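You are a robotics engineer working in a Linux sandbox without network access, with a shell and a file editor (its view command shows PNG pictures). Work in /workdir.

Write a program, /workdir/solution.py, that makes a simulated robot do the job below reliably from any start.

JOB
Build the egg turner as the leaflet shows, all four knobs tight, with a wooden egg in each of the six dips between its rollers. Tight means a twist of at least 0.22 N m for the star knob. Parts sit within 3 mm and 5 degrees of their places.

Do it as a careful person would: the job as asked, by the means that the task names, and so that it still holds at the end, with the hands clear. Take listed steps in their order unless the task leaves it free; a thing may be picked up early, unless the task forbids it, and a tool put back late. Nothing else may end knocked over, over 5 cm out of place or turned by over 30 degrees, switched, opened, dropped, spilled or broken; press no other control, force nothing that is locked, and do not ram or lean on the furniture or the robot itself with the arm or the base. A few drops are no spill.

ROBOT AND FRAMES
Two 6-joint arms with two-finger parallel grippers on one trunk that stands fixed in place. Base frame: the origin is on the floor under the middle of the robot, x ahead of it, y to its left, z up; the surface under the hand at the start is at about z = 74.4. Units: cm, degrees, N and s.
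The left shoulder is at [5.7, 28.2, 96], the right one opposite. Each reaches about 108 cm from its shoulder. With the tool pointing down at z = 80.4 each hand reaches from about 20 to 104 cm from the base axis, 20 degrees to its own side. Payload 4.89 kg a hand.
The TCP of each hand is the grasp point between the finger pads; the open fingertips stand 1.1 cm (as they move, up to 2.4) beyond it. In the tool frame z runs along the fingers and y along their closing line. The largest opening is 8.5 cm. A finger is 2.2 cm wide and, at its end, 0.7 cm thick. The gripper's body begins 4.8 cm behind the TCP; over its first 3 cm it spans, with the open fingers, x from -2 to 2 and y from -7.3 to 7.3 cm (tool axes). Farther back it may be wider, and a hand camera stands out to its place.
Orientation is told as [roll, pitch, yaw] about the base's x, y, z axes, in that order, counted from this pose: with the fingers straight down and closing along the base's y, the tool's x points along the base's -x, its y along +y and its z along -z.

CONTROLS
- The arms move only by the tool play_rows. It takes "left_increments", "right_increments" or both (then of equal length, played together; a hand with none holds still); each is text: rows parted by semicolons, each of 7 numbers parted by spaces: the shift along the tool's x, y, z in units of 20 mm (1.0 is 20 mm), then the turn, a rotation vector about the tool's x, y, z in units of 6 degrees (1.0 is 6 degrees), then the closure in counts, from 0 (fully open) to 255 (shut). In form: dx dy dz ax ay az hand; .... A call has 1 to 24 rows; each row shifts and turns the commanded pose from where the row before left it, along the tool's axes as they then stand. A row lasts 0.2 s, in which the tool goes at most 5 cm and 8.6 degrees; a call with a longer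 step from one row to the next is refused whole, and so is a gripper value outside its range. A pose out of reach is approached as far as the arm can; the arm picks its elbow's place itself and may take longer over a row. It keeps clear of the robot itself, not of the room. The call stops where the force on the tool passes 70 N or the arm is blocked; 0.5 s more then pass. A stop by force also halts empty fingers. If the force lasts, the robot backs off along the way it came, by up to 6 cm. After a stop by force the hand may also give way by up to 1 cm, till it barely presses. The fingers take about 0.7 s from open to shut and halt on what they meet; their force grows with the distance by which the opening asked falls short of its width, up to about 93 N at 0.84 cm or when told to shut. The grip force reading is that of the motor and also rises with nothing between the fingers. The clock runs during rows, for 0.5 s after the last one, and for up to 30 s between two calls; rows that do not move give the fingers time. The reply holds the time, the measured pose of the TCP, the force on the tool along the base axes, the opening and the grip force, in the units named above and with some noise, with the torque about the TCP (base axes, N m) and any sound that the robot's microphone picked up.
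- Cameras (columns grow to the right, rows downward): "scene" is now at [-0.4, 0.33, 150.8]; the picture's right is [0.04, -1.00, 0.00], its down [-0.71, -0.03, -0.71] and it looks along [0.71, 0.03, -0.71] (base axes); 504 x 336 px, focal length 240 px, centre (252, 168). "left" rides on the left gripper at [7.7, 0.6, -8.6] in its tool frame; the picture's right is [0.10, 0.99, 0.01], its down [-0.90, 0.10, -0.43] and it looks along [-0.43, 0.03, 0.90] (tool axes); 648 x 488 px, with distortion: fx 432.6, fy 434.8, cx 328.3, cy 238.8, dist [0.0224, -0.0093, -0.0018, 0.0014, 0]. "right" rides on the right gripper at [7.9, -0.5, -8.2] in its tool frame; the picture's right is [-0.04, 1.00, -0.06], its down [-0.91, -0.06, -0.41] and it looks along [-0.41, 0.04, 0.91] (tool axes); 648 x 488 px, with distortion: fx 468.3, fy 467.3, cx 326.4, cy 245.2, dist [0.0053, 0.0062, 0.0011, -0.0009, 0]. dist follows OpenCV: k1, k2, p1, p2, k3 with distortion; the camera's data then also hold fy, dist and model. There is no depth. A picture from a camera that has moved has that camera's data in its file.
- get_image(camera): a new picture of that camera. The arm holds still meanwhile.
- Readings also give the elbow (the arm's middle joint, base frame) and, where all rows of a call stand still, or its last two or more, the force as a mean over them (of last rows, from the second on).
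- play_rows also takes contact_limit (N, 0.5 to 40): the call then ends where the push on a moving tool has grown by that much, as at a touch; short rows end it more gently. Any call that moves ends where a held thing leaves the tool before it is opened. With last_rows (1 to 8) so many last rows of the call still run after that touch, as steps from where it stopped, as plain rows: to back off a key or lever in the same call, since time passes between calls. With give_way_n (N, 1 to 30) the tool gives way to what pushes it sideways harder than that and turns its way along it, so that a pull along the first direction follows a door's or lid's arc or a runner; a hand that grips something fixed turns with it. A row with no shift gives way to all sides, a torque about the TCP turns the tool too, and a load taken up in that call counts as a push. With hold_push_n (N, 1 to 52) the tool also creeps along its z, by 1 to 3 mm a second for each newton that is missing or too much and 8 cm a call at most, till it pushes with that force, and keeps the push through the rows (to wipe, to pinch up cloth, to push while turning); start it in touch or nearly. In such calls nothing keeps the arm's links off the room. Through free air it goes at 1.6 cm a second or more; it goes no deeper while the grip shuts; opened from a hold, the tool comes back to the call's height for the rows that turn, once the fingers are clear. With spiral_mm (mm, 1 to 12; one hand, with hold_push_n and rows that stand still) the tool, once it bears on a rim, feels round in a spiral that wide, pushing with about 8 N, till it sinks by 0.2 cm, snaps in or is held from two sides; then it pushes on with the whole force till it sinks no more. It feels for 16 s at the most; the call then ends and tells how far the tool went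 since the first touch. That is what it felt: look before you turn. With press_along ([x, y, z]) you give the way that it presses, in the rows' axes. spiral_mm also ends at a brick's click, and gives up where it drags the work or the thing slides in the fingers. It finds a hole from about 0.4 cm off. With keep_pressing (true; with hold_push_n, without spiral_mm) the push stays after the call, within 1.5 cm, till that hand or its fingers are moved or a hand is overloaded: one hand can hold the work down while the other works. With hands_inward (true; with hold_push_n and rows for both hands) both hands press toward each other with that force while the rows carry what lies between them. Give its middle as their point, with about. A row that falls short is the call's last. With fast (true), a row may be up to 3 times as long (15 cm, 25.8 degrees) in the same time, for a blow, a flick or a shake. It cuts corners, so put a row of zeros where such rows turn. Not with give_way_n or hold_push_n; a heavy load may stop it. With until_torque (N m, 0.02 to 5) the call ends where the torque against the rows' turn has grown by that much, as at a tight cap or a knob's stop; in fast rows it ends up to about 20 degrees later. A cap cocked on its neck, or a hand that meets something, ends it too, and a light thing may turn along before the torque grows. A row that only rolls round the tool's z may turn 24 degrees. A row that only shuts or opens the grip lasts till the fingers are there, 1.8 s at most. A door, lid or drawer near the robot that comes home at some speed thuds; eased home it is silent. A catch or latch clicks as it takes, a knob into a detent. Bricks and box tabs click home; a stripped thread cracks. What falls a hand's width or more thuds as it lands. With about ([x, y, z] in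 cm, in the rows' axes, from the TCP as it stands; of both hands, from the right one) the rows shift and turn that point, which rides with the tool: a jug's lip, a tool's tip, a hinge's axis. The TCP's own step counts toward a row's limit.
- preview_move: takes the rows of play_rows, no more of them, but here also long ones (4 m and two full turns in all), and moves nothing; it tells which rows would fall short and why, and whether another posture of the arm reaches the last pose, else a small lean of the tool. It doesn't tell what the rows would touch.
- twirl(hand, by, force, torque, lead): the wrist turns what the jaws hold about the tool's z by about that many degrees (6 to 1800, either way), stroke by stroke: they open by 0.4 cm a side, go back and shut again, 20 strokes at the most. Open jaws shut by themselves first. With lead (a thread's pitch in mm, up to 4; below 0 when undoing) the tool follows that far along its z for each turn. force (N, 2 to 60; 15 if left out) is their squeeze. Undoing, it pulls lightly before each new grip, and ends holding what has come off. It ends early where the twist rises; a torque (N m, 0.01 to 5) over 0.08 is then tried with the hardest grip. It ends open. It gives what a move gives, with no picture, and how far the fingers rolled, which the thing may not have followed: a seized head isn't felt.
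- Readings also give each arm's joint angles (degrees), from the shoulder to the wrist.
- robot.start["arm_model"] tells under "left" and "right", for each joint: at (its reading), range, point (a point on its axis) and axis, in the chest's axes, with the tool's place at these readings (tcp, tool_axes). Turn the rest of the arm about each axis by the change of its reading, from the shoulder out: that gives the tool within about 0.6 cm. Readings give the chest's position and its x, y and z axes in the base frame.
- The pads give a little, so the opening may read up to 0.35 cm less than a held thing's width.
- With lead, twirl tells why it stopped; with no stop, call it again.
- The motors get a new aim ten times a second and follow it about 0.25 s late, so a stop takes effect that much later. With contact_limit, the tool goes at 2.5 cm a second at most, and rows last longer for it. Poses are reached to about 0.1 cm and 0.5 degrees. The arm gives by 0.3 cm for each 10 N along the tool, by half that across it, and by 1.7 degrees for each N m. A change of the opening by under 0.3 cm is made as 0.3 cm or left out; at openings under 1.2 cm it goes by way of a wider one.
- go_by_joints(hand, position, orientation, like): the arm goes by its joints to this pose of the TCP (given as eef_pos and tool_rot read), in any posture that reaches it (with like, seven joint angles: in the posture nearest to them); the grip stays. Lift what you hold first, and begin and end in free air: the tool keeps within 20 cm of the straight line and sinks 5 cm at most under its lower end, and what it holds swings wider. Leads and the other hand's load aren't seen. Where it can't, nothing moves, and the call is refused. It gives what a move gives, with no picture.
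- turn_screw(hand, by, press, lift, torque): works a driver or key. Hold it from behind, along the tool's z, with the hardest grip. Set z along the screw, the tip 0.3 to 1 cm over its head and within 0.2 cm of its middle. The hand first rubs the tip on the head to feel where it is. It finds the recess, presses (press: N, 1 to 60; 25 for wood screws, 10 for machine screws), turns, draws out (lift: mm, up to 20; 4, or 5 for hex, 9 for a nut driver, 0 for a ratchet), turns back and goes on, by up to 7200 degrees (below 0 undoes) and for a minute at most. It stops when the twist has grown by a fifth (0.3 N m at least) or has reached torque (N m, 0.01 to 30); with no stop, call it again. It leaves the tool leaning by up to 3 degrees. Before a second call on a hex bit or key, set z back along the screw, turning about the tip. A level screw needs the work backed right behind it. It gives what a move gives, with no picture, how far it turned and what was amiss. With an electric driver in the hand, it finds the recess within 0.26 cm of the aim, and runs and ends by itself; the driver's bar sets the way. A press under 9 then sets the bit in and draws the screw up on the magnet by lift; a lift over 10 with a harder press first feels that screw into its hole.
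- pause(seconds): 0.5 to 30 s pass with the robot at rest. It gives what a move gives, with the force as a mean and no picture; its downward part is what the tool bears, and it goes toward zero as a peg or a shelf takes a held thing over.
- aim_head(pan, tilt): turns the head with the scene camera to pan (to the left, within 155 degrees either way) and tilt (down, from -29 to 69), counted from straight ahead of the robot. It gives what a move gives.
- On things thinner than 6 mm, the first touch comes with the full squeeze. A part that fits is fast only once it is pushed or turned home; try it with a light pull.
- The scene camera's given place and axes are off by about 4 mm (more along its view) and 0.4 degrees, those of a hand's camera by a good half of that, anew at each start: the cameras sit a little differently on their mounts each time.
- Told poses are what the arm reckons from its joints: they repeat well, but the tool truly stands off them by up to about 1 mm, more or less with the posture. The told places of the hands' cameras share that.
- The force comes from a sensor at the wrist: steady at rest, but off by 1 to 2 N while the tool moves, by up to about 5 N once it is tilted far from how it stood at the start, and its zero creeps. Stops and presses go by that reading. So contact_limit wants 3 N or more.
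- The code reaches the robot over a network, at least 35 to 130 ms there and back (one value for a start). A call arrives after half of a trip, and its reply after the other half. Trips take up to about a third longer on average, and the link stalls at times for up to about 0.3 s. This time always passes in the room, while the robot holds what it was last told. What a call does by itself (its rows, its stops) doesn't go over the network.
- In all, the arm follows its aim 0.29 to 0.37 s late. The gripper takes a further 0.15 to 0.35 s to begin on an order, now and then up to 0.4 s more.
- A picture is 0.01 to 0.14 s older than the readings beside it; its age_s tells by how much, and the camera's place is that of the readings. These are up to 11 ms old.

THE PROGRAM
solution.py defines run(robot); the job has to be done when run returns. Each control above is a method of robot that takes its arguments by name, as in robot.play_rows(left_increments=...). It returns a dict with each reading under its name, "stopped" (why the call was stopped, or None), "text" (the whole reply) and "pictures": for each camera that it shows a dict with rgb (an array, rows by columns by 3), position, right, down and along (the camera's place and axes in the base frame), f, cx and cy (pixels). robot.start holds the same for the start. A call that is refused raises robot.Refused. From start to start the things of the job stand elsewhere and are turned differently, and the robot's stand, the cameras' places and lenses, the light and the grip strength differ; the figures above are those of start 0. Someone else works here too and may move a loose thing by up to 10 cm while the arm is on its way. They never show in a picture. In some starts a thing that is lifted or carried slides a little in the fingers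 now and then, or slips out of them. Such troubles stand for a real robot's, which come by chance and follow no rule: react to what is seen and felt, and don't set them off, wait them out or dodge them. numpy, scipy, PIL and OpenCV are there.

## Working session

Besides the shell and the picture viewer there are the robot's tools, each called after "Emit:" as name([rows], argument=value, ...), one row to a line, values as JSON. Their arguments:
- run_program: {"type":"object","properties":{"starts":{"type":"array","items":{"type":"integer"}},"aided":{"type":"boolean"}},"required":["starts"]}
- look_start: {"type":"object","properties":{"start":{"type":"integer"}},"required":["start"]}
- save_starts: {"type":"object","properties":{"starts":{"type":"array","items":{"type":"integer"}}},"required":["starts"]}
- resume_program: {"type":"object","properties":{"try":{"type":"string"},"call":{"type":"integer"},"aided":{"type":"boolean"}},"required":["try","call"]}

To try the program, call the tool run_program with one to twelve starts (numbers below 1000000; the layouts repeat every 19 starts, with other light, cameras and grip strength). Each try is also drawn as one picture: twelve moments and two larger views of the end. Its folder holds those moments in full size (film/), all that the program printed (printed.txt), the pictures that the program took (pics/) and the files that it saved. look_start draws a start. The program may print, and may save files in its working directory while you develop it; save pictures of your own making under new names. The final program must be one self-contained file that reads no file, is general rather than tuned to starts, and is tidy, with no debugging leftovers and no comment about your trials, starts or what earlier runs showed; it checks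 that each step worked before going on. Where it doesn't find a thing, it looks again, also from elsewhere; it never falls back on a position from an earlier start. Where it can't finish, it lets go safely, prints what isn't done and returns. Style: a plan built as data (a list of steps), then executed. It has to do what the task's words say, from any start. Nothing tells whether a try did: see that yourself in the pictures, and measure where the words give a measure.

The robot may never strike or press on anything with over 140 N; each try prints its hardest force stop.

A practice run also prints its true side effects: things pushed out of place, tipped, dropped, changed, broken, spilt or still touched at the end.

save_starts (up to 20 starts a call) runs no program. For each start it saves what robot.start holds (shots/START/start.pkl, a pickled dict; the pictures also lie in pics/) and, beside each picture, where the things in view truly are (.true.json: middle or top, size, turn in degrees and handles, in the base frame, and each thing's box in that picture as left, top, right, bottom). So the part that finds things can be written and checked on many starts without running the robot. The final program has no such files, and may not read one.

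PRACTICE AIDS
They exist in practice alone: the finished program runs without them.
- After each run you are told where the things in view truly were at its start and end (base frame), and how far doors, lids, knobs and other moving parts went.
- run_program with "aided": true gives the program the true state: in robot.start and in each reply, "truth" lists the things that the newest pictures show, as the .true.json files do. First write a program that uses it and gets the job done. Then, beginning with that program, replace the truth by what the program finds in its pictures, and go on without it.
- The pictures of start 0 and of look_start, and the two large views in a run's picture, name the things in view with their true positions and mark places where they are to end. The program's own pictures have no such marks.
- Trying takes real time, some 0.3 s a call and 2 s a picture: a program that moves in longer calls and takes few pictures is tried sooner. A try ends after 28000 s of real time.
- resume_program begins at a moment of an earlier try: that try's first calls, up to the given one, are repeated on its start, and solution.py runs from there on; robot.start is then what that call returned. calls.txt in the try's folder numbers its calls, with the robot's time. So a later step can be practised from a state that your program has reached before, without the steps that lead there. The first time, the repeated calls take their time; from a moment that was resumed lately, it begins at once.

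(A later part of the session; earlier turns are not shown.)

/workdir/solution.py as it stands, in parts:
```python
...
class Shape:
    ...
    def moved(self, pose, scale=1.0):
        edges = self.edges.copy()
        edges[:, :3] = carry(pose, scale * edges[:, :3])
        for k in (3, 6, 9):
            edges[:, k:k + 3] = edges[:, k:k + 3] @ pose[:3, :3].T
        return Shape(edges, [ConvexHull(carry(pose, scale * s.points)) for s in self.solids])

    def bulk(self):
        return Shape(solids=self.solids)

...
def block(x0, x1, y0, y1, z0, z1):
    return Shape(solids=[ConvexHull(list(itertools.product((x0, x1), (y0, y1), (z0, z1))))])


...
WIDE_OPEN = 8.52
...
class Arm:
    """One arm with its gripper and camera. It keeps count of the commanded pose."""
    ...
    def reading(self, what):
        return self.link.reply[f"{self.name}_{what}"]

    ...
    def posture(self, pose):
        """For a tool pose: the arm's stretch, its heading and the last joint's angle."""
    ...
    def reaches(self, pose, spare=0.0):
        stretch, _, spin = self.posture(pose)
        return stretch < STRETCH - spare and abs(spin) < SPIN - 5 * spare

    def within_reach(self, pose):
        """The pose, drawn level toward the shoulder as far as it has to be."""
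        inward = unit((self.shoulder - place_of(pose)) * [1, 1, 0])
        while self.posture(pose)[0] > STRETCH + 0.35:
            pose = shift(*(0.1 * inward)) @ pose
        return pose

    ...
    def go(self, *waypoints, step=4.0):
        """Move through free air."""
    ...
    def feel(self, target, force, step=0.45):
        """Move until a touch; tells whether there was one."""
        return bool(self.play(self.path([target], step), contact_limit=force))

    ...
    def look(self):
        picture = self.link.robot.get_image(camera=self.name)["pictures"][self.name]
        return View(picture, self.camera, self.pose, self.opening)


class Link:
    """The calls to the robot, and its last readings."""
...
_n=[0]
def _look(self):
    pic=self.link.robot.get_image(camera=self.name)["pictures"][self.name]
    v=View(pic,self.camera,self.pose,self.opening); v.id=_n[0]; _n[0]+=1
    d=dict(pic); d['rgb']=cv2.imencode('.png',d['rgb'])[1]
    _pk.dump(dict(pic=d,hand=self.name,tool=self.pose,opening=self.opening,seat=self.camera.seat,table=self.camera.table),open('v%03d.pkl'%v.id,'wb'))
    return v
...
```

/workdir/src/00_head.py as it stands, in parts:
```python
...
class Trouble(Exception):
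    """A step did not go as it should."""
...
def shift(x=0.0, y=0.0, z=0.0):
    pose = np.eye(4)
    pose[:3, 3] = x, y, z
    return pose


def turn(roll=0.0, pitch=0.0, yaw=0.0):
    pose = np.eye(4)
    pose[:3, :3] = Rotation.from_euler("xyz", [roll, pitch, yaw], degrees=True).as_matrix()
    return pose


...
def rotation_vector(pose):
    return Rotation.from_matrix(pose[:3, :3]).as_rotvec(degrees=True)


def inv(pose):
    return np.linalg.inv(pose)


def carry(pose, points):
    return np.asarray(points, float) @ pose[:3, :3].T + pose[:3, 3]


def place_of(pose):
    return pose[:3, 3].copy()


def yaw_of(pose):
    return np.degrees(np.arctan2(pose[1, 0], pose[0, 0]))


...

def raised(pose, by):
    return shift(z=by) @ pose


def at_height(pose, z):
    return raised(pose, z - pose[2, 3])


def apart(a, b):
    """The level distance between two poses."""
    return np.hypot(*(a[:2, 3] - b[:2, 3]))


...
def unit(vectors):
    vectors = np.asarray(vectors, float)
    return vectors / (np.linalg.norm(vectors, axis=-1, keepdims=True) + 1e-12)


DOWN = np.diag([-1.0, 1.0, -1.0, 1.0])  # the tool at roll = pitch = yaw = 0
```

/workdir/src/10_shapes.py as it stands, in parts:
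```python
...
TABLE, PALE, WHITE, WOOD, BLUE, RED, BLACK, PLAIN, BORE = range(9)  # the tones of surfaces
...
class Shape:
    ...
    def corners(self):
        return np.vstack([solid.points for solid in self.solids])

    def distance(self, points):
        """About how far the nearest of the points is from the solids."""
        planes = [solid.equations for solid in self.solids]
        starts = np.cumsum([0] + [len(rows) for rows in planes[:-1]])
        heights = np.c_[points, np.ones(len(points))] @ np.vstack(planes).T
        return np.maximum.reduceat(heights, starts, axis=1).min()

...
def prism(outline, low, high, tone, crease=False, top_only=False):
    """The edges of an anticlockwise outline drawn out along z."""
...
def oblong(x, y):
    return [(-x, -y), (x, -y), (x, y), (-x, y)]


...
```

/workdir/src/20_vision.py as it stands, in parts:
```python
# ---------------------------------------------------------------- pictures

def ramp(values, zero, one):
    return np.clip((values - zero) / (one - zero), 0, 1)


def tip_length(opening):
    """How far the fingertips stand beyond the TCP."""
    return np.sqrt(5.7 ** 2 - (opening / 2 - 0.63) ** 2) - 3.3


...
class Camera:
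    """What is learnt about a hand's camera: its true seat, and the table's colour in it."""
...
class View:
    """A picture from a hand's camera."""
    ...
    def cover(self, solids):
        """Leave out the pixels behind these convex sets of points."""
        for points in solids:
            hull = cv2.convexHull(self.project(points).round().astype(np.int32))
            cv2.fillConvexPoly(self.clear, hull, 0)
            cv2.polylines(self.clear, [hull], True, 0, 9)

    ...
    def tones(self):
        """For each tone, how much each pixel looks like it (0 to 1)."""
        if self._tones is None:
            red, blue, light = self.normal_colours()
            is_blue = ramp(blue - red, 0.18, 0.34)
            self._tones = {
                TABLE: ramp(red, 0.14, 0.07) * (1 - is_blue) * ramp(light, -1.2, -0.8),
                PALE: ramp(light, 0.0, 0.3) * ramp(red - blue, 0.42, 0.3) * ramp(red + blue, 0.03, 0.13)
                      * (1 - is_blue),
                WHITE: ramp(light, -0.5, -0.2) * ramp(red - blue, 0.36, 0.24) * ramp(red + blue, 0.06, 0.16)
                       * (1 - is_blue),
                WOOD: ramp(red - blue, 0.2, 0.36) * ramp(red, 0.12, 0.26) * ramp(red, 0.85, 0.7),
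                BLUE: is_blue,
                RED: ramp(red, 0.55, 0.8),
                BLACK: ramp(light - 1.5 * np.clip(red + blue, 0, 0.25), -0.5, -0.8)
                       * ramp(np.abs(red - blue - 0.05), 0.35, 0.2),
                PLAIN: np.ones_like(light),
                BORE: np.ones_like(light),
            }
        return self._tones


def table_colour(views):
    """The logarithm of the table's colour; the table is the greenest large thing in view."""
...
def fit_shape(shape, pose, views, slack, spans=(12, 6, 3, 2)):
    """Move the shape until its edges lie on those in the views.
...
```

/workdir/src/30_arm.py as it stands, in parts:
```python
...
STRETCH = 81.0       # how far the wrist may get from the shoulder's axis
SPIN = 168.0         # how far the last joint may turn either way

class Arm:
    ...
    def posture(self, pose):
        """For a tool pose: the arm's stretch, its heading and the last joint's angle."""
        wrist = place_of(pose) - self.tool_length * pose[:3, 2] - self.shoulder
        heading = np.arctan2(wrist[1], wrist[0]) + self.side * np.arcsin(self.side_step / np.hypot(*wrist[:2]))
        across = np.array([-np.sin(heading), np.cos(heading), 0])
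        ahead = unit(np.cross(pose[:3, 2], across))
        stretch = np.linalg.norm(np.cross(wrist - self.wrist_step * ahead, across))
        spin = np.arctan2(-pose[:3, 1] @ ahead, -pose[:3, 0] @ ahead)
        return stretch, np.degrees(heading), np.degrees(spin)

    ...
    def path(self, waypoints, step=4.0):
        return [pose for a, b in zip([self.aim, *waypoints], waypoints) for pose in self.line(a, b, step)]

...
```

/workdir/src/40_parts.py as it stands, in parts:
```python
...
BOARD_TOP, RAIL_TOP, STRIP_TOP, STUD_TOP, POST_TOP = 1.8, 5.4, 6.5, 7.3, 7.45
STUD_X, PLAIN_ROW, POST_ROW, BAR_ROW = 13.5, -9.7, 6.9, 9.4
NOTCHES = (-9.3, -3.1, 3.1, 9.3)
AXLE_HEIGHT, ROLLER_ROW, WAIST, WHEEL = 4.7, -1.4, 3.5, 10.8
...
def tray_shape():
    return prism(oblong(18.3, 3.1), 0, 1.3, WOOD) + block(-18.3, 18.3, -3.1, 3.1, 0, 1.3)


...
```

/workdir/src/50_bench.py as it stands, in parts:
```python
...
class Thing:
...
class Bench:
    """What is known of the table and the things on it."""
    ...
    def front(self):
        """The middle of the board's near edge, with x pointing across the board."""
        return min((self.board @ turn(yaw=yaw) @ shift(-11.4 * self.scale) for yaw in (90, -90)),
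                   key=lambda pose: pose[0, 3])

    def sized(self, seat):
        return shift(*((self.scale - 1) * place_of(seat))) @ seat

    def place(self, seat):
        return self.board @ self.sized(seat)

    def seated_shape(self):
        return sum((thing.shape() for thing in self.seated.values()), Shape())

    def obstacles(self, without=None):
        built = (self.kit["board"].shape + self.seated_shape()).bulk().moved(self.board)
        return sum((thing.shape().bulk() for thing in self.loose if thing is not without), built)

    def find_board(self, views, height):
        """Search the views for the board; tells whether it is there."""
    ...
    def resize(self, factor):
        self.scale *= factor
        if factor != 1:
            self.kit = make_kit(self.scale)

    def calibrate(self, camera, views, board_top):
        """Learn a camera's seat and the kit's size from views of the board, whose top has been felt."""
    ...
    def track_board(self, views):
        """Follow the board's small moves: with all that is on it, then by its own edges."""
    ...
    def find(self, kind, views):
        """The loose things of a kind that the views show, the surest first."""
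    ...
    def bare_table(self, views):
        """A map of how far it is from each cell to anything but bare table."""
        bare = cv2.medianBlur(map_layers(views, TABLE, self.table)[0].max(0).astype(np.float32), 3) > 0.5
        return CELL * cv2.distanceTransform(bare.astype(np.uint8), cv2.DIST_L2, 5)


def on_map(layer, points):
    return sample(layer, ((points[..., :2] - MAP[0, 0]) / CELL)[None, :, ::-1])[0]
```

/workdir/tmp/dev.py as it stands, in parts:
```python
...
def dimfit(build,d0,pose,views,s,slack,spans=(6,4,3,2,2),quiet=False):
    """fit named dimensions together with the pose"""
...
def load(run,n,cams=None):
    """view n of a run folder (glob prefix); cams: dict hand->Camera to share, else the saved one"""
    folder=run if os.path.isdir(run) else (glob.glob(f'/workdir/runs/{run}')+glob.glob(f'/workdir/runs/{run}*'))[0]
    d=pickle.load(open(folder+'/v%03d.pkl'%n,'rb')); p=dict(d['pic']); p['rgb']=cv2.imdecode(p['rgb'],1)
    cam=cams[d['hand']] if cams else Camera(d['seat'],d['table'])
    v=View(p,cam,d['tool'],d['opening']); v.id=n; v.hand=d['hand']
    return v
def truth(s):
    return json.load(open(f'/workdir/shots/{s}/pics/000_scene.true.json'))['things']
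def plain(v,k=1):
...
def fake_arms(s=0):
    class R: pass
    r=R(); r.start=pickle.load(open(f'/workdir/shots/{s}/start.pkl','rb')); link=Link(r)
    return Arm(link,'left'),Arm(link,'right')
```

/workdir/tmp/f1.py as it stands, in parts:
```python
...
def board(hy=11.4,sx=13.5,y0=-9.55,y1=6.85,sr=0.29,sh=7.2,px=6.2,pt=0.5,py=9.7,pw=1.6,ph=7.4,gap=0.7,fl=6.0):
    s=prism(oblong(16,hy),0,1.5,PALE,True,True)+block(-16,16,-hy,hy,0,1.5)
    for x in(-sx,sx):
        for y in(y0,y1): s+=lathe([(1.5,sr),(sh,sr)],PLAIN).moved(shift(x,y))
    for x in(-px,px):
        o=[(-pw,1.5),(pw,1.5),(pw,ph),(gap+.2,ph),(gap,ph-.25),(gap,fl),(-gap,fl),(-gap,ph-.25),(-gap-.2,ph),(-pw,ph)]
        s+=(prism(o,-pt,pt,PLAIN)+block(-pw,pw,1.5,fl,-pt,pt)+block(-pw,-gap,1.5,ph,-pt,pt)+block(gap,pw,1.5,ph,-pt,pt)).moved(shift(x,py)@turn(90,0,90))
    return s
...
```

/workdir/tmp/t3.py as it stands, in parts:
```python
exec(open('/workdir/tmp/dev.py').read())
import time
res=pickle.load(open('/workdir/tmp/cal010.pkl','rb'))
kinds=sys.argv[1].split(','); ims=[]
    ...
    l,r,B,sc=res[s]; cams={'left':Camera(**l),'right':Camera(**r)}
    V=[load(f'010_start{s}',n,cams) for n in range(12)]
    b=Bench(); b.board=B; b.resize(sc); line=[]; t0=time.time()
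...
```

View /workdir/tmp/a.png

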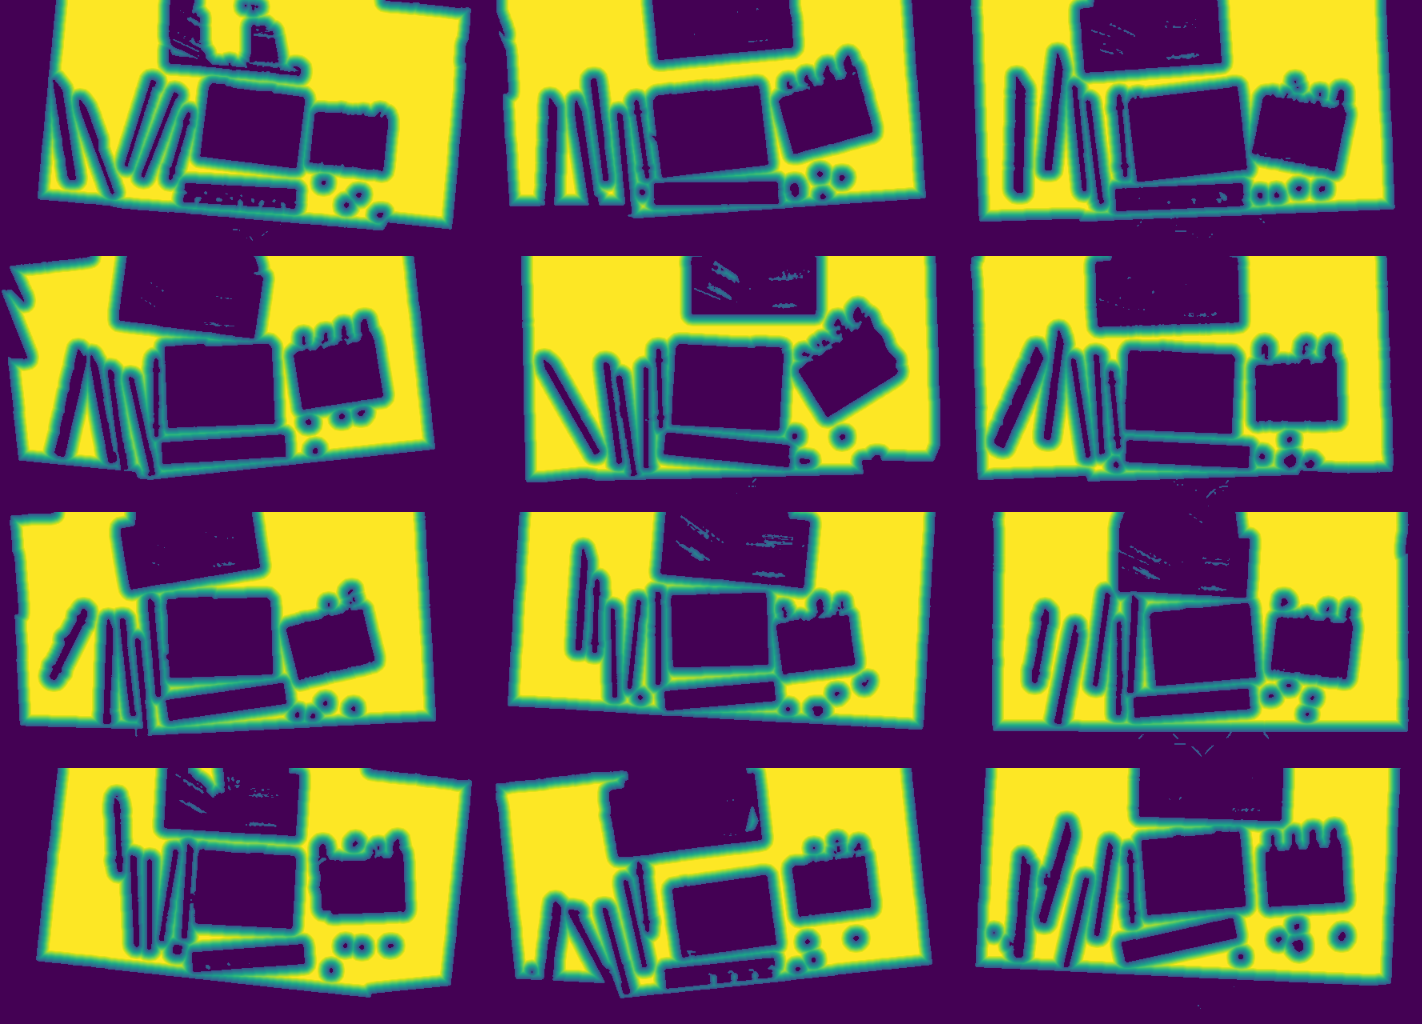

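```bash
cd /workdir && cat > tmp/t6.py <<'EOF'
exec(open('/workdir/tmp/dev.py').read())
res=pickle.load(open('/workdir/tmp/cal010.pkl','rb'))
for s in (2,10,13,6):
    l,r,B,sc=res[s]; cams={'left':Camera(**l),'right':Camera(**r)}
    V=[load(f'010_start{s}',n,cams) for n in range(12)]
    b=Bench(); b.board=B; b.resize(sc)
    t=b.find(b.kit['tray'],V)[0]
    dimfit(lambda x,y,h: prism(oblong(x,y),0,h,WOOD),dict(x=18.3,y=3.1,h=1.3),t.pose,V[2:6]+V[8:],sc,[1,1,0,0,0,1],(10,6,4,3,2))
M=[]
for s in list(range(20))+[1001,1002,1003,1004,1005,1006]:
    if not os.path.exists(f'/workdir/shots/{s}'): continue
    for a in fake_arms(s):
        p=a.link.robot.start['pictures'][a.name]; v=View(p,a.camera,a.pose,8.5); m=inv(a.pose)@v.told
        M.append([*place_of(m),np.degrees(np.arctan2(-m[0,2],m[2,2])),np.degrees(m[1,2]),np.degrees(m[0,0]),p['f']])
M=np.array(M); print(M.min(0),M.max(0),M.mean(0),sep='\n')
EOF
python3 tmp/t6.py; ls runs/010_start3 runs/010_start3/film
```

```text
{'x': 18.46, 'y': 3.169, 'h': 1.296} [67.38   6.124 74.072] 90.6 med 0.16
{'x': 18.433, 'y': 3.158, 'h': 1.434} [70.296  5.018 73.982] 95.07 med 0.21
{'x': 18.447, 'y': 3.159, 'h': 1.4} [68.442  4.293 73.828] 94.27 med 0.23
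{'x': 18.431, 'y': 3.169, 'h': 1.301} [67.248  2.905 73.868] 84.05 med 0.15
[  7.36   -0.523  -8.72   20.733  -3.908  -6.068 378.7  ]
[  8.43    0.66   -7.914  30.454   3.822   6.209 483.9  ]
[  7.915   0.1    -8.353  24.829   0.222  -0.127 434.621]
runs/010_start3:
calls.txt
film
film.png
pics
printed.txt
solution.py
v000.pkl
v001.pkl
v002.pkl
v003.pkl
v004.pkl
v005.pkl
v006.pkl
v007.pkl
v008.pkl
v009.pkl
v010.pkl
v011.pkl

runs/010_start3/film:
00_0s.png
01_6s.png
02_6s.png
03_13s.png
04_13s.png
05_21s.png
06_21s.png
07_27s.png
08_27s.png
09_36s.png
10_36s.png
11_40s.png
```

```bash
cd /workdir && python3 - <<'EOF'
s=open('src/40_parts.py').read()
s=s.replace("prism(oblong(18.3, 3.1), 0, 1.3, WOOD) + block(-18.3, 18.3, -3.1, 3.1, 0, 1.3)","prism(oblong(18.45, 3.16), 0, 1.35, WOOD) + block(-18.45, 18.45, -3.16, 3.16, 0, 1.35)")
open('src/40_parts.py','w').write(s)
s=open('src/20_vision.py').read()
s=s.replace("(1 - is_blue) * ramp(light, -1.2, -0.8),","(1 - is_blue) * ramp(light, -1.2, -0.8) * ramp(light, 0.4, 0.25),")
open('src/20_vision.py','w').write(s)
s=open('src/50_bench.py').read()
s=s.replace("        return shift(*((self.scale - 1) * place_of(seat))) @ seat\n","        return shift(*(self.scale * np.array(seat[:3]))) @ turn(yaw=seat[3])\n")
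open('src/50_bench.py','w').write(s)
s=open('src/00_head.py').read()
s=s.replace('''def raised(pose, by):''','''def levelled(pose):
    return shift(*place_of(pose)) @ turn(yaw=yaw_of(pose))


def raised(pose, by):''')
open('src/00_head.py','w').write(s)
EOF
cat > src/60_holds.py <<'EOF'


# ---------------------------------------------------------------- choosing a hold

@dataclass
class Grip:
    """A way to take a part, in the part's frame."""
    x: float
    z: float         # x and z give the point between the pads
    yaw: float       # at 0 the fingers close across the part, with the camera toward its -x
    width: float
    depth: float     # how far the fingertips pass the point
    floor: float     # how far under the point their corners may get when the hand leans
    cost: float = 0.0

    def tool(self, scale, lean):
        sine, cosine = np.sin(np.radians(abs(lean))), np.cos(np.radians(lean))
        depth = min(self.depth, (scale * self.floor - 1.1 * sine) / cosine)
        return (shift(scale * self.x, 0, scale * self.z) @ turn(0, -lean, self.yaw)
                @ shift(z=tip_length(scale * self.width) - depth) @ DOWN)


@dataclass
class Hold:
    """A part, the hand that takes it, and how."""
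    arm: Arm
    thing: Thing
    tool: np.ndarray   # the tool's pose in the part's frame
    width: float
    opening: float     # of the fingers as they come and go
    yaw: float         # by which the part is turned at its goal
    cost: float

    def tool_at(self, goal):
        return goal @ turn(yaw=self.yaw) @ self.tool


def gripper_points(opening):
    """Points on the outside of the fingers, the gripper and its camera, in the tool frame."""
    half, tip = opening / 2, tip_length(opening)
    outline = [(1.1, half, tip), (1.1, half + 0.7, tip), (1.1, half + 1.5, tip - 0.7),
               (1.1, half + 1.6, tip - 2.0), (1.1, half + 1.8, tip - 3.4), (2.0, half + 2.4, tip - 4.8),
               (2.0, half / 2 + 5.2, -4.8), (2.0, 2.5, -4.8), (2.0, 0.0, -4.8)]
    fingers = [(x, side * y, z) for width, y, z in outline for x in (-width, 0, width) for side in (-1, 1)]
    return np.array(fingers + list(itertools.product(np.arange(-8, 11.1, 1.0), (-2, 0, 2), (-8.0, -11.0))))


def choose_hold(bench, arms, step, things, goal, turns):
    """The easiest way to bring one of the things to the goal, or None."""
    def usable(arm, tool, height):
        return arm.reaches(tool) and arm.reaches(raised(tool, height))

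    holds = []
    for arm, grip, lean in itertools.product(arms, step.grips, range(-36, 37, 6)):
        tool, width = grip.tool(bench.scale, lean), bench.scale * grip.width
        yaws = [yaw for yaw in turns
                if all(usable(arm, goal @ turn(yaw=yaw - swept) @ tool, step.hover) for swept in step.sweep)]
        for thing in things if yaws else ():
            if usable(arm, levelled(thing.pose) @ tool, 2.5):
                for yaw, gap in itertools.product(yaws, (0.3, 0.55)):
                    spin = abs(arm.posture(goal @ turn(yaw=yaw) @ tool)[2])
                    cost = grip.cost + turns[yaw] + (lean / 20) ** 2 + (spin / 200) ** 2 - gap
                    holds.append(Hold(arm, thing, tool, width, width + 2 * gap, yaw, cost))

    best, others = None, {thing: bench.obstacles(without=thing) for thing in things}
    for hold in sorted(holds, key=lambda hold: hold.cost):
        if best and hold.cost >= best.cost:
            break
        points = gripper_points(hold.opening)
        taking = carry(levelled(hold.thing.pose) @ hold.tool, points)
        leaving = carry(raised(hold.tool_at(goal), step.drop), points)
        for room in (others[hold.thing].distance(taking), others[hold.thing].distance(leaving)):
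            hold.cost += 0.5 * ramp(room, 0.8, 0.3) + 8 * ramp(room, 0.3, -0.5)
        if not best or hold.cost < best.cost:
            best = hold
    return best
EOF
cat > src/70_job.py <<'EOF'


# ---------------------------------------------------------------- the job

def stance(x, y, z, lean=0.0, yaw=0.0):
    return shift(x, y, z) @ turn(0, -lean, yaw) @ DOWN


class Job:
    """The robot at work."""

    def __init__(self, robot):
        self.link = Link(robot)
        self.arms = [Arm(self.link, name) for name in ("left", "right")]
        self.bench = Bench()
        self.hold = None
        self.back = None     # the x beyond which tall things may stand

    # moving about

    def park(self, arm):
        rest = stance(48, 42 * arm.side, 106)
        if apart(arm.aim, rest) > 1:
            arm.go(*self.route(arm, rest))

    def route(self, arm, target):
        """Waypoints that lead over everything on the table and swing clear of the leaflet."""
        if self.back is None:
            return [target]
        points = gripper_points(arm.asked)
        if self.hold and self.hold.arm is arm:
            points = np.vstack([points, carry(inv(self.hold.tool), self.hold.thing.kind.shape.corners())])
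        clear = self.bench.table + 11.5 * self.bench.scale
        start, end = (raised(pose, max(0, clear - carry(pose, points)[:, 2].min())) for pose in (arm.aim, target))
        if np.linalg.norm(rotation_vector(inv(start) @ end)) < 3 and apart(start, end) < 3:
            return [start, end, target]
        limit = self.back - np.linalg.norm(points[:, :2], axis=1).max()
        return [start, *(shift(min(0, limit - pose[0, 3])) @ pose for pose in (start, end)), end, target]

    def travel(self, arm, target):
        for other in self.arms:
            if other is not arm:
                self.park(other)
        arm.go(*self.route(arm, target), step=3.0 if self.hold else 4.5)

    def look_from(self, arm, poses):
        views = []
        for pose in poses:
            self.travel(arm, pose)
            views.append(arm.look())
        return views

    def overview(self, arm):
        return self.look_from(arm, [stance(x, arm.side * y, 112, lean) for x, y, lean in OVERVIEW])

    # getting to know the table

    def touch_board(self, arm):
        """The height of the board's top, felt with shut fingers."""
        spot = self.bench.front @ stance(3.5, 1.0 * arm.side, BOARD_TOP + tip_length(0))
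        spot = arm.within_reach(raised(spot, 3))
        arm.asked = 0
        self.travel(arm, spot)
        if not arm.feel(raised(spot, -5.5), 4, step=0.15):
            raise Trouble("the board was not felt where it was seen")
        top = arm.pose[2, 3] - tip_length(0)
        arm.go(raised(spot, 8))
        arm.asked = WIDE_OPEN
        return top

    def survey(self):
        """Find the board, learn both cameras on it, and find the loose things."""
        bench, views = self.bench, []
        for arm in self.arms[::-1]:
            arm.asked = WIDE_OPEN
            wide = self.overview(arm)
            arm.camera.table = table_colour(wide)
            if not bench.find_board(wide[-2:], TABLE_HEIGHT if bench.board is None else bench.table):
                raise Trouble("the base board was not found")
            self.back = bench.board[0, 3] + 11.4 * bench.scale
            top = self.touch_board(arm)
            close = self.look_from(arm, [bench.front @ stance(x, arm.side * y, 26, lean, arm.side * yaw)
                                         for x, y, lean, yaw in BOARD_VIEWS])
            bench.calibrate(arm.camera, wide[-2:] + close, top)
            views += wide + close
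        self.take_stock(views)

    def take_stock(self, views):
        bench = self.bench
        bench.loose = [thing for kind in bench.kit.values() if kind.name != "board"
                       for thing in bench.find(kind, views)]
        bench.bare = bench.bare_table(views)

    # taking and placing

    def follow(self, thing, view):
        """Update a loose thing's pose from a view; tells how far it was off."""
        fit = fit_shape(thing.kind.shape, thing.pose, [view], np.array(thing.kind.slack) / 8)
        note("follow", thing.kind.name, fit.support, fit.count, inv(thing.pose) @ fit.pose)
        if fit.support < 0.6:
            raise Trouble(f"the {thing.kind.name} is no longer where it was")
        off, thing.pose = apart(fit.pose, thing.pose), fit.pose
        return off

    def take(self, step, hold):
        arm, thing = hold.arm, hold.thing

        def grasp():
            return levelled(thing.pose) @ hold.tool

        arm.asked = WIDE_OPEN
        self.travel(arm, raised(grasp(), 11))
        self.follow(thing, arm.look())
        arm.asked = hold.opening
        arm.go(raised(grasp(), 11), raised(grasp(), 3.5), step=1.5)
        self.follow(thing, arm.look())
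        arm.go(raised(grasp(), 3.0))
        if arm.feel(grasp(), 6, step=0.35):
            raise Trouble(f"the fingers met something beside the {thing.kind.name}")
        width = arm.grip(hold.width - step.squeeze)
        note("width", width, hold.width, arm.reading("grasp_force"))
        if abs(width + 0.1 - hold.width) > 0.3:
            raise Trouble(f"the {thing.kind.name} was not gripped")
        self.hold = hold
        self.bench.loose.remove(thing)
        arm.go(raised(arm.aim, 3), step=0.8)

    def check_hold(self, view):
        """See how the part lies between the fingers."""
        hold = self.hold
        shape = hold.thing.kind.shape.moved(inv(hold.tool))
        fit = fit_shape(shape, view.tool, [view], (0.1, 0.02, 0.05, 0, 1, 0.1))
        note("in hand", fit.support, fit.count, inv(view.tool) @ fit.pose)
        hold.tool = hold.tool @ inv(fit.pose) @ view.tool
        view.cover(carry(fit.pose, solid.points) for solid in shape.solids)

    def line_up(self, step, seat):
        """Bring the held part over its seat, by views that show both."""
        hold, bench = self.hold, self.bench

        def over(height):
            return raised(hold.tool_at(bench.place(seat)), height)

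        self.travel(hold.arm, over(max(step.hover + 1, 11.5 - seat[2]) * bench.scale))
        for _ in range(2):
            view = hold.arm.look()
            self.check_hold(view)
            before = bench.board
            bench.track_board([view])
            note("board", inv(before) @ bench.board)
            hold.arm.go(at_height(over(0), hold.arm.aim[2, 3]), over(step.hover * bench.scale), step=1.0)

    def lower(self, step, seat):
        arm, home = self.hold.arm, self.hold.tool_at(self.bench.place(seat))
        touched = arm.feel(raised(home, -0.4), 5, step=0.2)
        short = arm.pose[2, 3] - home[2, 3]
        note("lowered", touched, short, arm.reading("ft_force"), arm.reading("ft_torque"))
        if short > 0.25 + step.drop:
            raise Trouble(f"the {step.kind} stopped {short:.1f} cm short of its seat")

    def let_go(self):
        arm = self.hold.arm
        arm.grip(self.hold.opening)
        self.hold = None
        arm.go(raised(arm.aim, 4), step=1.0)

    def inspect(self, kind, seat, guess, views):
        """Enter the part as seated if the views show it in its seat."""
        bench = self.bench
        bench.seated[seat] = Thing(kind, inv(bench.board) @ guess)
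        bench.track_board(views)
        thing = bench.seated.pop(seat)
        around = (bench.kit["board"].shape + bench.seated_shape()).bulk().moved(inv(thing.pose))
        fit = fit_shape(kind.shape + around, bench.board @ thing.pose, views, (0.2, 0.2, 0.01, 0, 0.05, 1))
        off = inv(bench.board @ thing.pose) @ fit.pose
        note("seated", kind.name, fit.support, fit.count, off)
        bench.seated[seat] = Thing(kind, thing.pose @ off)

    def draw_board(self):
        """Draw the board toward the robot by the rail in the hand, as far as the table is bare."""
        bench, arm = self.bench, self.hold.arm
        across = np.linspace(-16, 16, 65) * bench.scale
        way = 0.5
        while way < LONGEST_DRAW and on_map(bench.bare, carry(bench.front, [(-way - 0.5, y, 0) for y in across])).min() > 0.1:
            way += 0.1
        move = shift(*(-way * bench.front[:3, 0]))
        note("draw", way, arm.feel(move @ arm.aim, 20, step=0.4), arm.reading("ft_force"))
        bench.board = move @ bench.board

    def mount(self, step, seat):
        bench = self.bench
        kind = bench.kit[step.kind]
        things = [thing for thing in bench.loose if thing.kind is kind]
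        hold = choose_hold(bench, self.arms, step, things, bench.place(seat), step.turns)
        if not hold:
            raise Trouble(f"no {kind.name} can be brought there")
        note("hold", kind.name, seat, hold.arm.name, hold.tool @ DOWN, hold.yaw, hold.opening - hold.width, hold.cost)
        self.take(step, hold)
        self.line_up(step, seat)
        step.lower(self, step, seat)
        if not bench.seated:
            self.draw_board()
        self.let_go()
        hold.arm.asked = WIDE_OPEN
        hold.arm.go(raised(hold.arm.aim, 5), step=1.5)
        self.inspect(kind, seat, bench.place(seat) @ turn(yaw=hold.yaw), [hold.arm.look()])
EOF
cat > src/80_plan.py <<'EOF'


# ---------------------------------------------------------------- the plan

TABLE_HEIGHT = 74.4      # roughly; the true height is felt
LONGEST_DRAW = 4.2       # by which the board may be drawn nearer
OVERVIEW = [(56, 42, 0), (68, 52, 12), (66, 26, 12), (58, 5, 3)]      # x, y to the arm's side, lean
BOARD_VIEWS = [(-1, -4, 0, 70), (-5, 0, 8, 0), (2, 10, 5, -90)]       # the same from the board's front, and yaw


@dataclass
class Step:
    text: str
    kind: str
    seats: list        # x, y, z and yaw in the board's frame
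    order: tuple       # the seats are filled in this direction (x and y of the base frame)
    grips: list
    squeeze: float     # by how much the opening asked falls short of the part's width
    turns: dict        # the turns at which the part fits its seat, and how much each is disliked
    hover: float       # the height over the seat at which the part is still free
    lower: callable = Job.lower
    drop: float = 0.0  # how far over its seat the part may be let go
    sweep: tuple = (0,)


BOTH_WAYS = {0: 0.0, 180: 0.0}
ROWS = (PLAIN_ROW, POST_ROW)


def side_grips(costs, z, width, depth, floor):
    """Grips across a long part, best with the camera over its nearer end."""
    return [Grip(end * x, z, yaw, width, depth, floor, cost + (1.5 if (end < 0) != (yaw == 0) else 0))
            for x, cost in costs.items() for end in (-1, 1) for yaw in (0, 180)]


PLAN = [
    Step("two rails over the studs", "rail", [(0, y, BOARD_TOP, 0) for y in ROWS], (1, 0),
         side_grips({7.6: 0, 11.4: 0.5, 5.2: 0.7, 1.0: 2}, 2.6, 1.8, 1.0, 1.3), 1.0, BOTH_WAYS, 6.3),
    Step("four rollers in the notches, wheels by the posts", "roller",
         [(x, ROLLER_ROW, AXLE_HEIGHT, 90) for x in NOTCHES], (0, -1),
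         [Grip(x, 0, yaw, 3.63, 0.9, 1.4) for x in (-WAIST, WAIST) for yaw in (0, 180)], 0.8, {0: 0.0}, 3.2),
    Step("two keeper strips over the studs", "strip", [(0, y, RAIL_TOP, 0) for y in ROWS], (1, 0),
         side_grips({8.2: 0, 9.6: 0.2, 11.3: 0.5, 6: 0.7, 3: 1.5}, 0.55, 1.8, 0.4, 0.4), 1.0, BOTH_WAYS, 2.7),
    Step("four star knobs, tight", "knob", [(x, y, STRIP_TOP, 0) for x in (-STUD_X, STUD_X) for y in ROWS], (-1, -2),
         [Grip(0, 1.8, yaw, 2.65, 0.65, 1.1) for yaw in range(0, 360, 60)], 0.5,
         dict.fromkeys(range(0, 360, 15), 0.0), 1.8, sweep=(0, 30, 60)),
    Step("the push bar in the posts", "bar", [(0, BAR_ROW, 6.3, 0)], (1, 0),
         side_grips({3.2: 0, 10.2: 0.8}, 0.6, 1.2, 0.45, 0.45)
         + [Grip(0, 2.3, yaw, 2.0, 0.5, 0.95, 1.0) for yaw in (90, -90)], 0.8, BOTH_WAYS, 2.0),
    Step("an egg in each dip", "egg",
         [(x, ROLLER_ROW + y, AXLE_HEIGHT + 2.0, 90) for x in (-6.2, 0, 6.2) for y in (-WAIST, WAIST)], (-4, -1),
         [Grip(-0.25, 0, yaw, 3.96, 0.55, 1.1) for yaw in (0, 180)], 0.5, {0: 0.0, 180: 2.0}, 2.0, drop=0.9),
]


def run(robot):
    job = Job(robot)
    job.survey()
    work(job)


def work(job):
    for step in PLAN:
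        for seat in sorted(step.seats, key=lambda seat: job.bench.place(seat)[:2, 3] @ step.order):
            if seat not in job.bench.seated:
                job.mount(step, seat)
EOF
cat > tmp/hook.py <<'EOF'

# ---- development only
import pickle as _pk, time as _tm, traceback as _tb, base64 as _b64, zlib as _zl
_n=[0]; _calls=[0]; _job=[None]
def _fmt(a):
    if isinstance(a,np.ndarray) and a.shape==(4,4): return '<%.2f %.2f %.2f | %.2f %.2f %.2f>'%(*place_of(a),*Rotation.from_matrix(a[:3,:3]).as_euler('xyz',degrees=True))
    if isinstance(a,(float,np.floating)): return '%.2f'%a
    if isinstance(a,(list,tuple,np.ndarray)): return '['+' '.join(map(_fmt,a))+']'
    return str(a)
def note(*a): print('c%d v%d'%(_calls[0],_n[0]-1),*map(_fmt,a))
def _state(job):
    b=job.bench; h=job.hold
    return dict(scale=b.scale,board=b.board,loose=[(t.kind.name,t.pose) for t in b.loose],seated={k:(t.kind.name,t.pose) for k,t in b.seated.items()},
        back=job.back,arms=[(a.camera.seat,a.camera.table,a.aim,a.asked) for a in job.arms],calls=_calls[0],n=_n[0],
        hold=h and dict(h.__dict__,arm=h.arm.name,thing=(h.thing.kind.name,h.thing.pose)))
def _restore(job,s):
    b=job.bench; b.resize(s['scale']); b.board=s['board']; b.loose=[Thing(b.kit[k],p) for k,p in s['loose']]
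    b.seated={q:Thing(b.kit[k],p) for q,(k,p) in s['seated'].items()}; job.back=s['back']; b.bare=s.get('bare')
    if b.bare is not None: b.bare=b.bare.astype(np.float32)/20
    for a,(seat,table,aim,asked) in zip(job.arms,s['arms']): a.camera.seat,a.camera.table,a.aim,a.asked=seat,table,aim,asked
    _calls[0],_n[0]=s['calls'],s['n']; h=s['hold']
    if h: job.hold=Hold(**dict(h,arm=job.arms[h['arm']=='right'],thing=Thing(b.kit[h['thing'][0]],h['thing'][1])))
def _look(self):
    pic=self.link.robot.get_image(camera=self.name)["pictures"][self.name]; _calls[0]+=1
    v=View(pic,self.camera,self.pose,self.opening); v.id=_n[0]; _n[0]+=1
    d=dict(pic); d['rgb']=cv2.imencode('.png',d['rgb'])[1]
    _pk.dump(dict(pic=d,hand=self.name,tool=self.pose,opening=self.opening,seat=self.camera.seat,table=self.camera.table,state=_state(_job[0])),open('v%03d.pkl'%v.id,'wb'))
    return v
Arm.look=_look
_call=Link.call
def _counted(self,control,**k):
    _calls[0]+=1; r=_call(self,control,**k)
    extra=[l for l in r['text'].split('\n') if 'sound' in l.lower() or 'heard' in l.lower()]
    if (r['stopped'] and 'contact_limit' not in k and 'until_torque' not in k) or extra: note('REPLY',control,r['stopped'],extra)
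    return r
Link.call=_counted
_init=Job.__init__
def _init2(self,robot): _init(self,robot); _job[0]=self
Job.__init__=_init2
def checkpoint(text=''):
    s=_state(_job[0]); b=_job[0].bench
    if getattr(b,'bare',None) is not None: s['bare']=np.clip(b.bare*20,0,255).astype('u1')
    _pk.dump(s,open('ck%d.pkl'%_calls[0],'wb')); note('== CHECKPOINT',text,'clock',_job[0].link.reply['clock'])
_mount=Job.mount
def _mount2(self,step,seat):
    checkpoint(step.kind); return _mount(self,step,seat)
Job.mount=_mount2
EOF
cat > mk.py <<'EOF'
#!/usr/bin/env python3
"""mk.py [--ck runs/X/ckN.pkl] [extra.py ...] : build a development solution.py"""
import sys,glob,base64,zlib
a=sys.argv[1:]; s=''.join(open(f).read() for f in sorted(glob.glob('/workdir/src/*.py')))+open('/workdir/tmp/hook.py').read()
if a and a[0]=='--ck':
    s+='\n_CK=%r\n'%base64.b64encode(zlib.compress(open(glob.glob(a[1])[0],'rb').read()))
    s+='def resumed(robot):\n    job=Job(robot); _restore(job,_pk.loads(_zl.decompress(_b64.b64decode(_CK)))); return job\n'
    s+='def run(robot):\n    work(resumed(robot))\n'; a=a[2:]
for f in a: s+='\n'+(open(f).read() if f.endswith('.py') else f+'\n')
open('/workdir/solution.py','w').write(s); compile(s,'solution.py','exec')
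EOF
chmod +x mk.py; cat >> tmp/dev.py <<'EOF'
_h=open('/workdir/tmp/hook.py').read(); exec(_h[:_h.index('def _look')])
EOF
cat > tmp/t7.py <<'EOF'
exec(open('/workdir/tmp/dev.py').read())
import time
res=pickle.load(open('/workdir/tmp/cal010.pkl','rb'))
for s in map(int,sys.argv[1].split(',')):
    l,r,B,sc=res[s]; cams={'left':Camera(**l),'right':Camera(**r)}
    b=Bench(); b.board=B; b.resize(sc); arms=fake_arms(s)
    f=f'/workdir/tmp/loose{s}.pkl'
    if not os.path.exists(f):
        V=[load(f'010_start{s}',n,cams) for n in range(12)]
        pickle.dump(([(k.name,t.pose) for k in b.kit.values() if k.name!='board' for t in b.find(k,V)],b.bare_table(V)),open(f,'wb'))
    L,bare=pickle.load(open(f,'rb')); b.loose=[Thing(b.kit[k],p) for k,p in L]
    way=.5
    while way < LONGEST_DRAW and on_map(bare, carry(b.front, [(-way - 0.5, y, 0) for y in np.linspace(-16, 16, 65) *sc])).min() > 0.1: way+=.1
    out=[]; t0=time.time()
    for step in PLAN:
        out.append('| '+step.kind)
        for seat in sorted(step.seats, key=lambda seat: b.place(seat)[:2, 3] @ step.order):
            things=[t for t in b.loose if t.kind.name==step.kind]
            h=choose_hold(b,arms,step,things,b.place(seat),step.turns)
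            if h:
                b.loose.remove(h.thing); T=h.tool@DOWN
                out.append('%s%.0f/%.0f%s:%.1f'%(h.arm.name[0].upper(),abs(T[0,3]),np.degrees(np.arcsin(T[2,0])),'*' if step.turns[h.yaw] else '',h.cost))
            else: out.append('NONE')
            if not b.seated: b.board=shift(*(-way*b.front[:3,0]))@b.board
            b.seated[seat]=Thing(b.kit[step.kind],b.sized(seat))
    print(s,'draw %.1f'%way,' '.join(out),'t%.0f'%(time.time()-t0),flush=True)
EOF
(python3 tmp/t7.py 1,2,3,4,6,8 > tmp/o1.txt & python3 tmp/t7.py 9,10,11,13,14,15 > tmp/o2.txt; wait); cat tmp/o1.txt tmp/o2.txt
```

```text
1 draw 4.2 | rail L7/0:-0.4 L11/0:0.1 | roller R3/6:-0.2 R3/0:-0.1 R3/0:-0.1 R3/0:-0.1 | strip L6/18:2.4 L12/36:3.9 | knob L0/0:-0.5 L0/0:-0.5 R0/0:-0.5 R0/0:-0.5 | bar L0/12:0.8 | egg L0/6:0.3 R0/6:0.6 L0/0:0.4 L0/-6:1.2 R0/0:-0.1 L0/0:-0.0 t30
2 draw 1.2 | rail L12/0:0.1 L8/6:-0.3 | roller NONE NONE R4/0:-0.3 R4/-6:-0.3 | strip L13/36:3.8 L7/18:1.6 | knob L0/0:-0.5 L0/-6:-0.5 R1/24:0.9 R0/0:-0.5 | bar L0/0:0.5 | egg L0/0:-0.3 L0/0:0.1 R0/12:0.5 L0/0:0.3 L0/0:-0.3 R0/0:-0.3 t22
3 draw 1.2 | rail L12/0:0.1 L8/6:-0.3 | roller R4/12:-0.2 R4/6:-0.4 R4/0:0.2 NONE | strip L14/36:3.9 L7/18:1.6 | knob L0/0:-0.5 L0/0:-0.5 R1/18:0.3 R0/0:-0.5 | bar L0/0:0.5 | egg L0/0:0.1 L0/0:0.1 R0/12:0.5 L0/0:-0.0 R0/0:0.2 R0/0:-0.3 t23
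4 draw 3.1 | rail L8/0:-0.4 L12/0:0.3 | roller R4/18:0.3 R4/6:-0.3 R4/0:-0.3 R4/0:-0.3 | strip L7/18:1.6 L13/36:3.9 | knob L0/0:-0.5 L0/0:-0.5 R0/12:-0.2 R0/0:-0.5 | bar L0/6:0.5 | egg L0/0:0.0 L0/0:0.2 R0/6:-0.1 L0/0:0.3 L0/0:0.1 R0/0:-0.2 t25
6 draw 2.1 | rail L8/0:-0.4 L12/0:0.1 | roller R4/6:-0.4 R4/0:-0.4 R4/0:-0.4 R4/0:-0.4 | strip R7/18:1.6 R13/36:3.8 | knob L0/0:-0.5 L0/0:-0.5 R0/0:-0.5 NONE | bar L0/18:1.3 | egg L0/0:-0.2 L0/0:0.1 R0/0:0.2 L0/0:0.0 L0/0:0.2 L0/0:-0.3 t22
8 draw 2.7 | rail L8/0:-0.4 L12/0:0.1 | roller L4/12:-0.2 R4/0:-0.3 R4/0:-0.3 R4/0:-0.3 | strip L7/18:1.6 R13/36:3.8 | knob L0/0:-0.5 L0/0:-0.5 R0/0:-0.5 R0/0:-0.5 | bar L0/6:0.5 | egg L0/0:-0.4 L0/0:0.2 R0/0:-0.2 L0/0:0.3 L0/0:0.4 L0/0:-0.2 t23
9 draw 2.6 | rail L8/0:-0.4 L11/0:0.1 | roller L4/6:-0.2 R4/12:0.1 R4/0:-0.3 R4/0:-0.3 | strip L7/18:3.2 R13/36:3.8 | knob L0/0:-0.5 L0/0:-0.5 L1/18:0.3 R0/0:-0.5 | bar L0/6:0.5 | egg L0/0:0.3 L0/0:0.3 L0/0:0.8 L0/0:-0.4 R0/6:0.5 L0/0:-0.2 t26
10 draw 4.2 | rail L7/0:-0.4 L11/0:0.1 | roller R4/12:0.1 R3/0:-0.1 R3/0:-0.0 R3/0:-0.1 | strip L6/18:2.6 L12/36:3.8 | knob L0/0:-0.5 L0/0:-0.5 R0/12:-0.2 R0/0:-0.5 | bar L0/18:1.3 | egg L0/0:-0.4 L0/0:0.6 R0/6:0.6 L0/6:0.9 L0/6:1.1 R0/0:-0.1 t21
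11 draw 2.4 | rail L7/0:-0.4 L11/0:0.2 | roller R3/0:-0.4 R3/0:-0.2 R3/0:-0.2 R3/0:-0.2 | strip L7/18:2.0 L13/36:4.0 | knob L0/0:-0.5 R0/0:-0.5 R0/6:-0.5 R0/0:-0.5 | bar L0/12:0.8 | egg L0/-6:0.7 R0/6:0.7 R0/0:-0.2 R0/-6:1.2 R0/0:-0.2 R0/0:-0.2 t26
13 draw 4.2 | rail L7/0:-0.4 L11/0:0.4 | roller R4/12:-0.2 R3/0:-0.1 R3/0:-0.1 R3/0:-0.1 | strip L6/18:2.5 L12/36:3.8 | knob L0/0:-0.5 R0/6:-0.4 R0/6:-0.5 R0/0:-0.5 | bar L10/18:4.8 | egg L0/0:-0.4 L0/6:1.9 L0/0:1.9 L0/0:-0.4 L0/-6:2.1 L0/0:-0.1 t28
14 draw 2.5 | rail L11/0:0.1 L7/0:-0.4 | roller R3/0:-0.3 R3/0:0.6 R3/0:0.6 NONE | strip L12/36:3.8 L6/18:2.6 | knob L0/0:-0.5 L0/0:-0.5 R0/0:-0.5 R0/0:-0.5 | bar L0/0:0.5 | egg L0/0:0.5 R0/0:0.5 R0/0:-0.1 R0/0:0.5 R0/0:0.5 R0/0:-0.1 t35
15 draw 2.7 | rail L7/0:-0.4 L12/30:2.4 | roller R4/18:0.4 R4/12:0.2 R4/6:-0.0 R3/0:-0.2 | strip L7/18:2.2 L12/36:3.8 | knob L0/12:-0.2 L0/-6:-0.5 R0/24:0.9 R0/0:-0.5 | bar L0/30:2.7 | egg L0/6:0.6 L1/12:0.9 R1/18:0.7 L0/0:0.4 L0/0:0.8 R0/0:-0.2 t14
```

```bash
cd /workdir && python3 - <<'EOF'
s=open('src/60_holds.py').read()
s=s.replace("    cost: float = 0.0\n\n    def tool","    cost: float = 0.0\n    drop: float = 0.0  # how far over its seat the part is let go, to keep the fingers clear\n\n    def tool")
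s=s.replace("    yaw: float         # by which the part is turned at its goal\n","    yaw: float         # by which the part is turned at its goal\n    drop: float\n")
s=s.replace("width + 2 * gap, yaw, cost)","width + 2 * gap, yaw, grip.drop, cost)").replace("step.drop","hold.drop")
open('src/60_holds.py','w').write(s)
s=open('src/70_job.py').read()
s=s.replace("arm.feel(raised(home, -0.4), 5, step=0.2)","arm.feel(raised(home, self.hold.drop or -0.4), 5, step=0.2)").replace("0.25 + step.drop","0.25 + self.hold.drop")
open('src/70_job.py','w').write(s)
s=open('src/80_plan.py').read()
s=s.replace("    drop: float = 0.0  # how far over its seat the part may be let go\n","")
s=s.replace("def side_grips(costs, z, width, depth, floor):","def side_grips(costs, z, width, depth, floor, drop=0.0):").replace("(yaw == 0) else 0))","(yaw == 0) else 0), drop)")
s=s.replace("side_grips({8.2: 0, 9.6: 0.2, 11.3: 0.5, 6: 0.7, 3: 1.5}, 0.55, 1.8, 0.4, 0.4), 1.0,","side_grips({6.2: 0, 0.1: 2}, 0.55, 1.8, 0.35, 0.35, drop=0.6)\n         + side_grips({13.0: 0.5}, 0.55, 1.8, 0.35, 0.35), 1.0,")
s=s.replace("3.96, 0.55, 1.1) for","3.96, 0.55, 1.1, drop=0.6) for").replace(", 2.0, drop=0.9)",", 2.0)")
open('src/80_plan.py','w').write(s)
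s=open('src/30_arm.py').read()
s=s.replace("SPIN = 168.0 ","SPIN = 172.0 ")
s=s.replace('''        across = np.array([-np.sin(heading), np.cos(heading), 0])
        ahead = unit(np.cross(pose[:3, 2], across))
        stretch = np.linalg.norm(np.cross(wrist - self.wrist_step * ahead, across))
        spin = np.arctan2(-pose[:3, 1] @ ahead, -pose[:3, 0] @ ahead)
''','''        plane = np.array([[np.cos(heading), np.sin(heading), 0], [0, 0, 1]])
        x, y, z = (plane @ pose[:3, :3]).T
        ahead = np.array([-z[1], z[0]]) / np.hypot(*z)
        stretch = np.hypot(*(plane @ wrist - self.wrist_step * ahead))
        spin = np.arctan2(-y @ ahead, -x @ ahead)
''')
open('src/30_arm.py','w').write(s)
EOF
python3 -c "
exec(open('/workdir/tmp/dev.py').read())
for a in fake_arms(0)+fake_arms(3): print(np.round(a.posture(a.pose),1),a.reading('joint angles'))
print(a.link.robot.start['arm_model']['left']['range'])"
./mk.py 'del PLAN[3:]
_w=work
def work(job): _w(job); checkpoint("end")'
```

```text
[61.7 -1.4  1.4] [1.4, 23.0, 0.0, 81.9, 105.0, 90.0, 1.4]
[58.   3.2 -3.2] [3.2, 8.8, 0.0, 89.7, 98.4, 90.0, 3.2]
[59.  -6.4  6.4] [6.4, 12.5, 0.0, 87.6, 100.2, 90.0, 6.5]
[62.4  6.9 -6.9] [6.9, 14.7, 0.0, 80.5, 95.2, 90.0, 6.9]
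[[-170.0, 170.0], [-95.0, 112.0], [0.0, 0.0], [2.0, 164.0], [-66.0, 273.0], [-170.0, 170.0], [-175.0, 175.0]]
```

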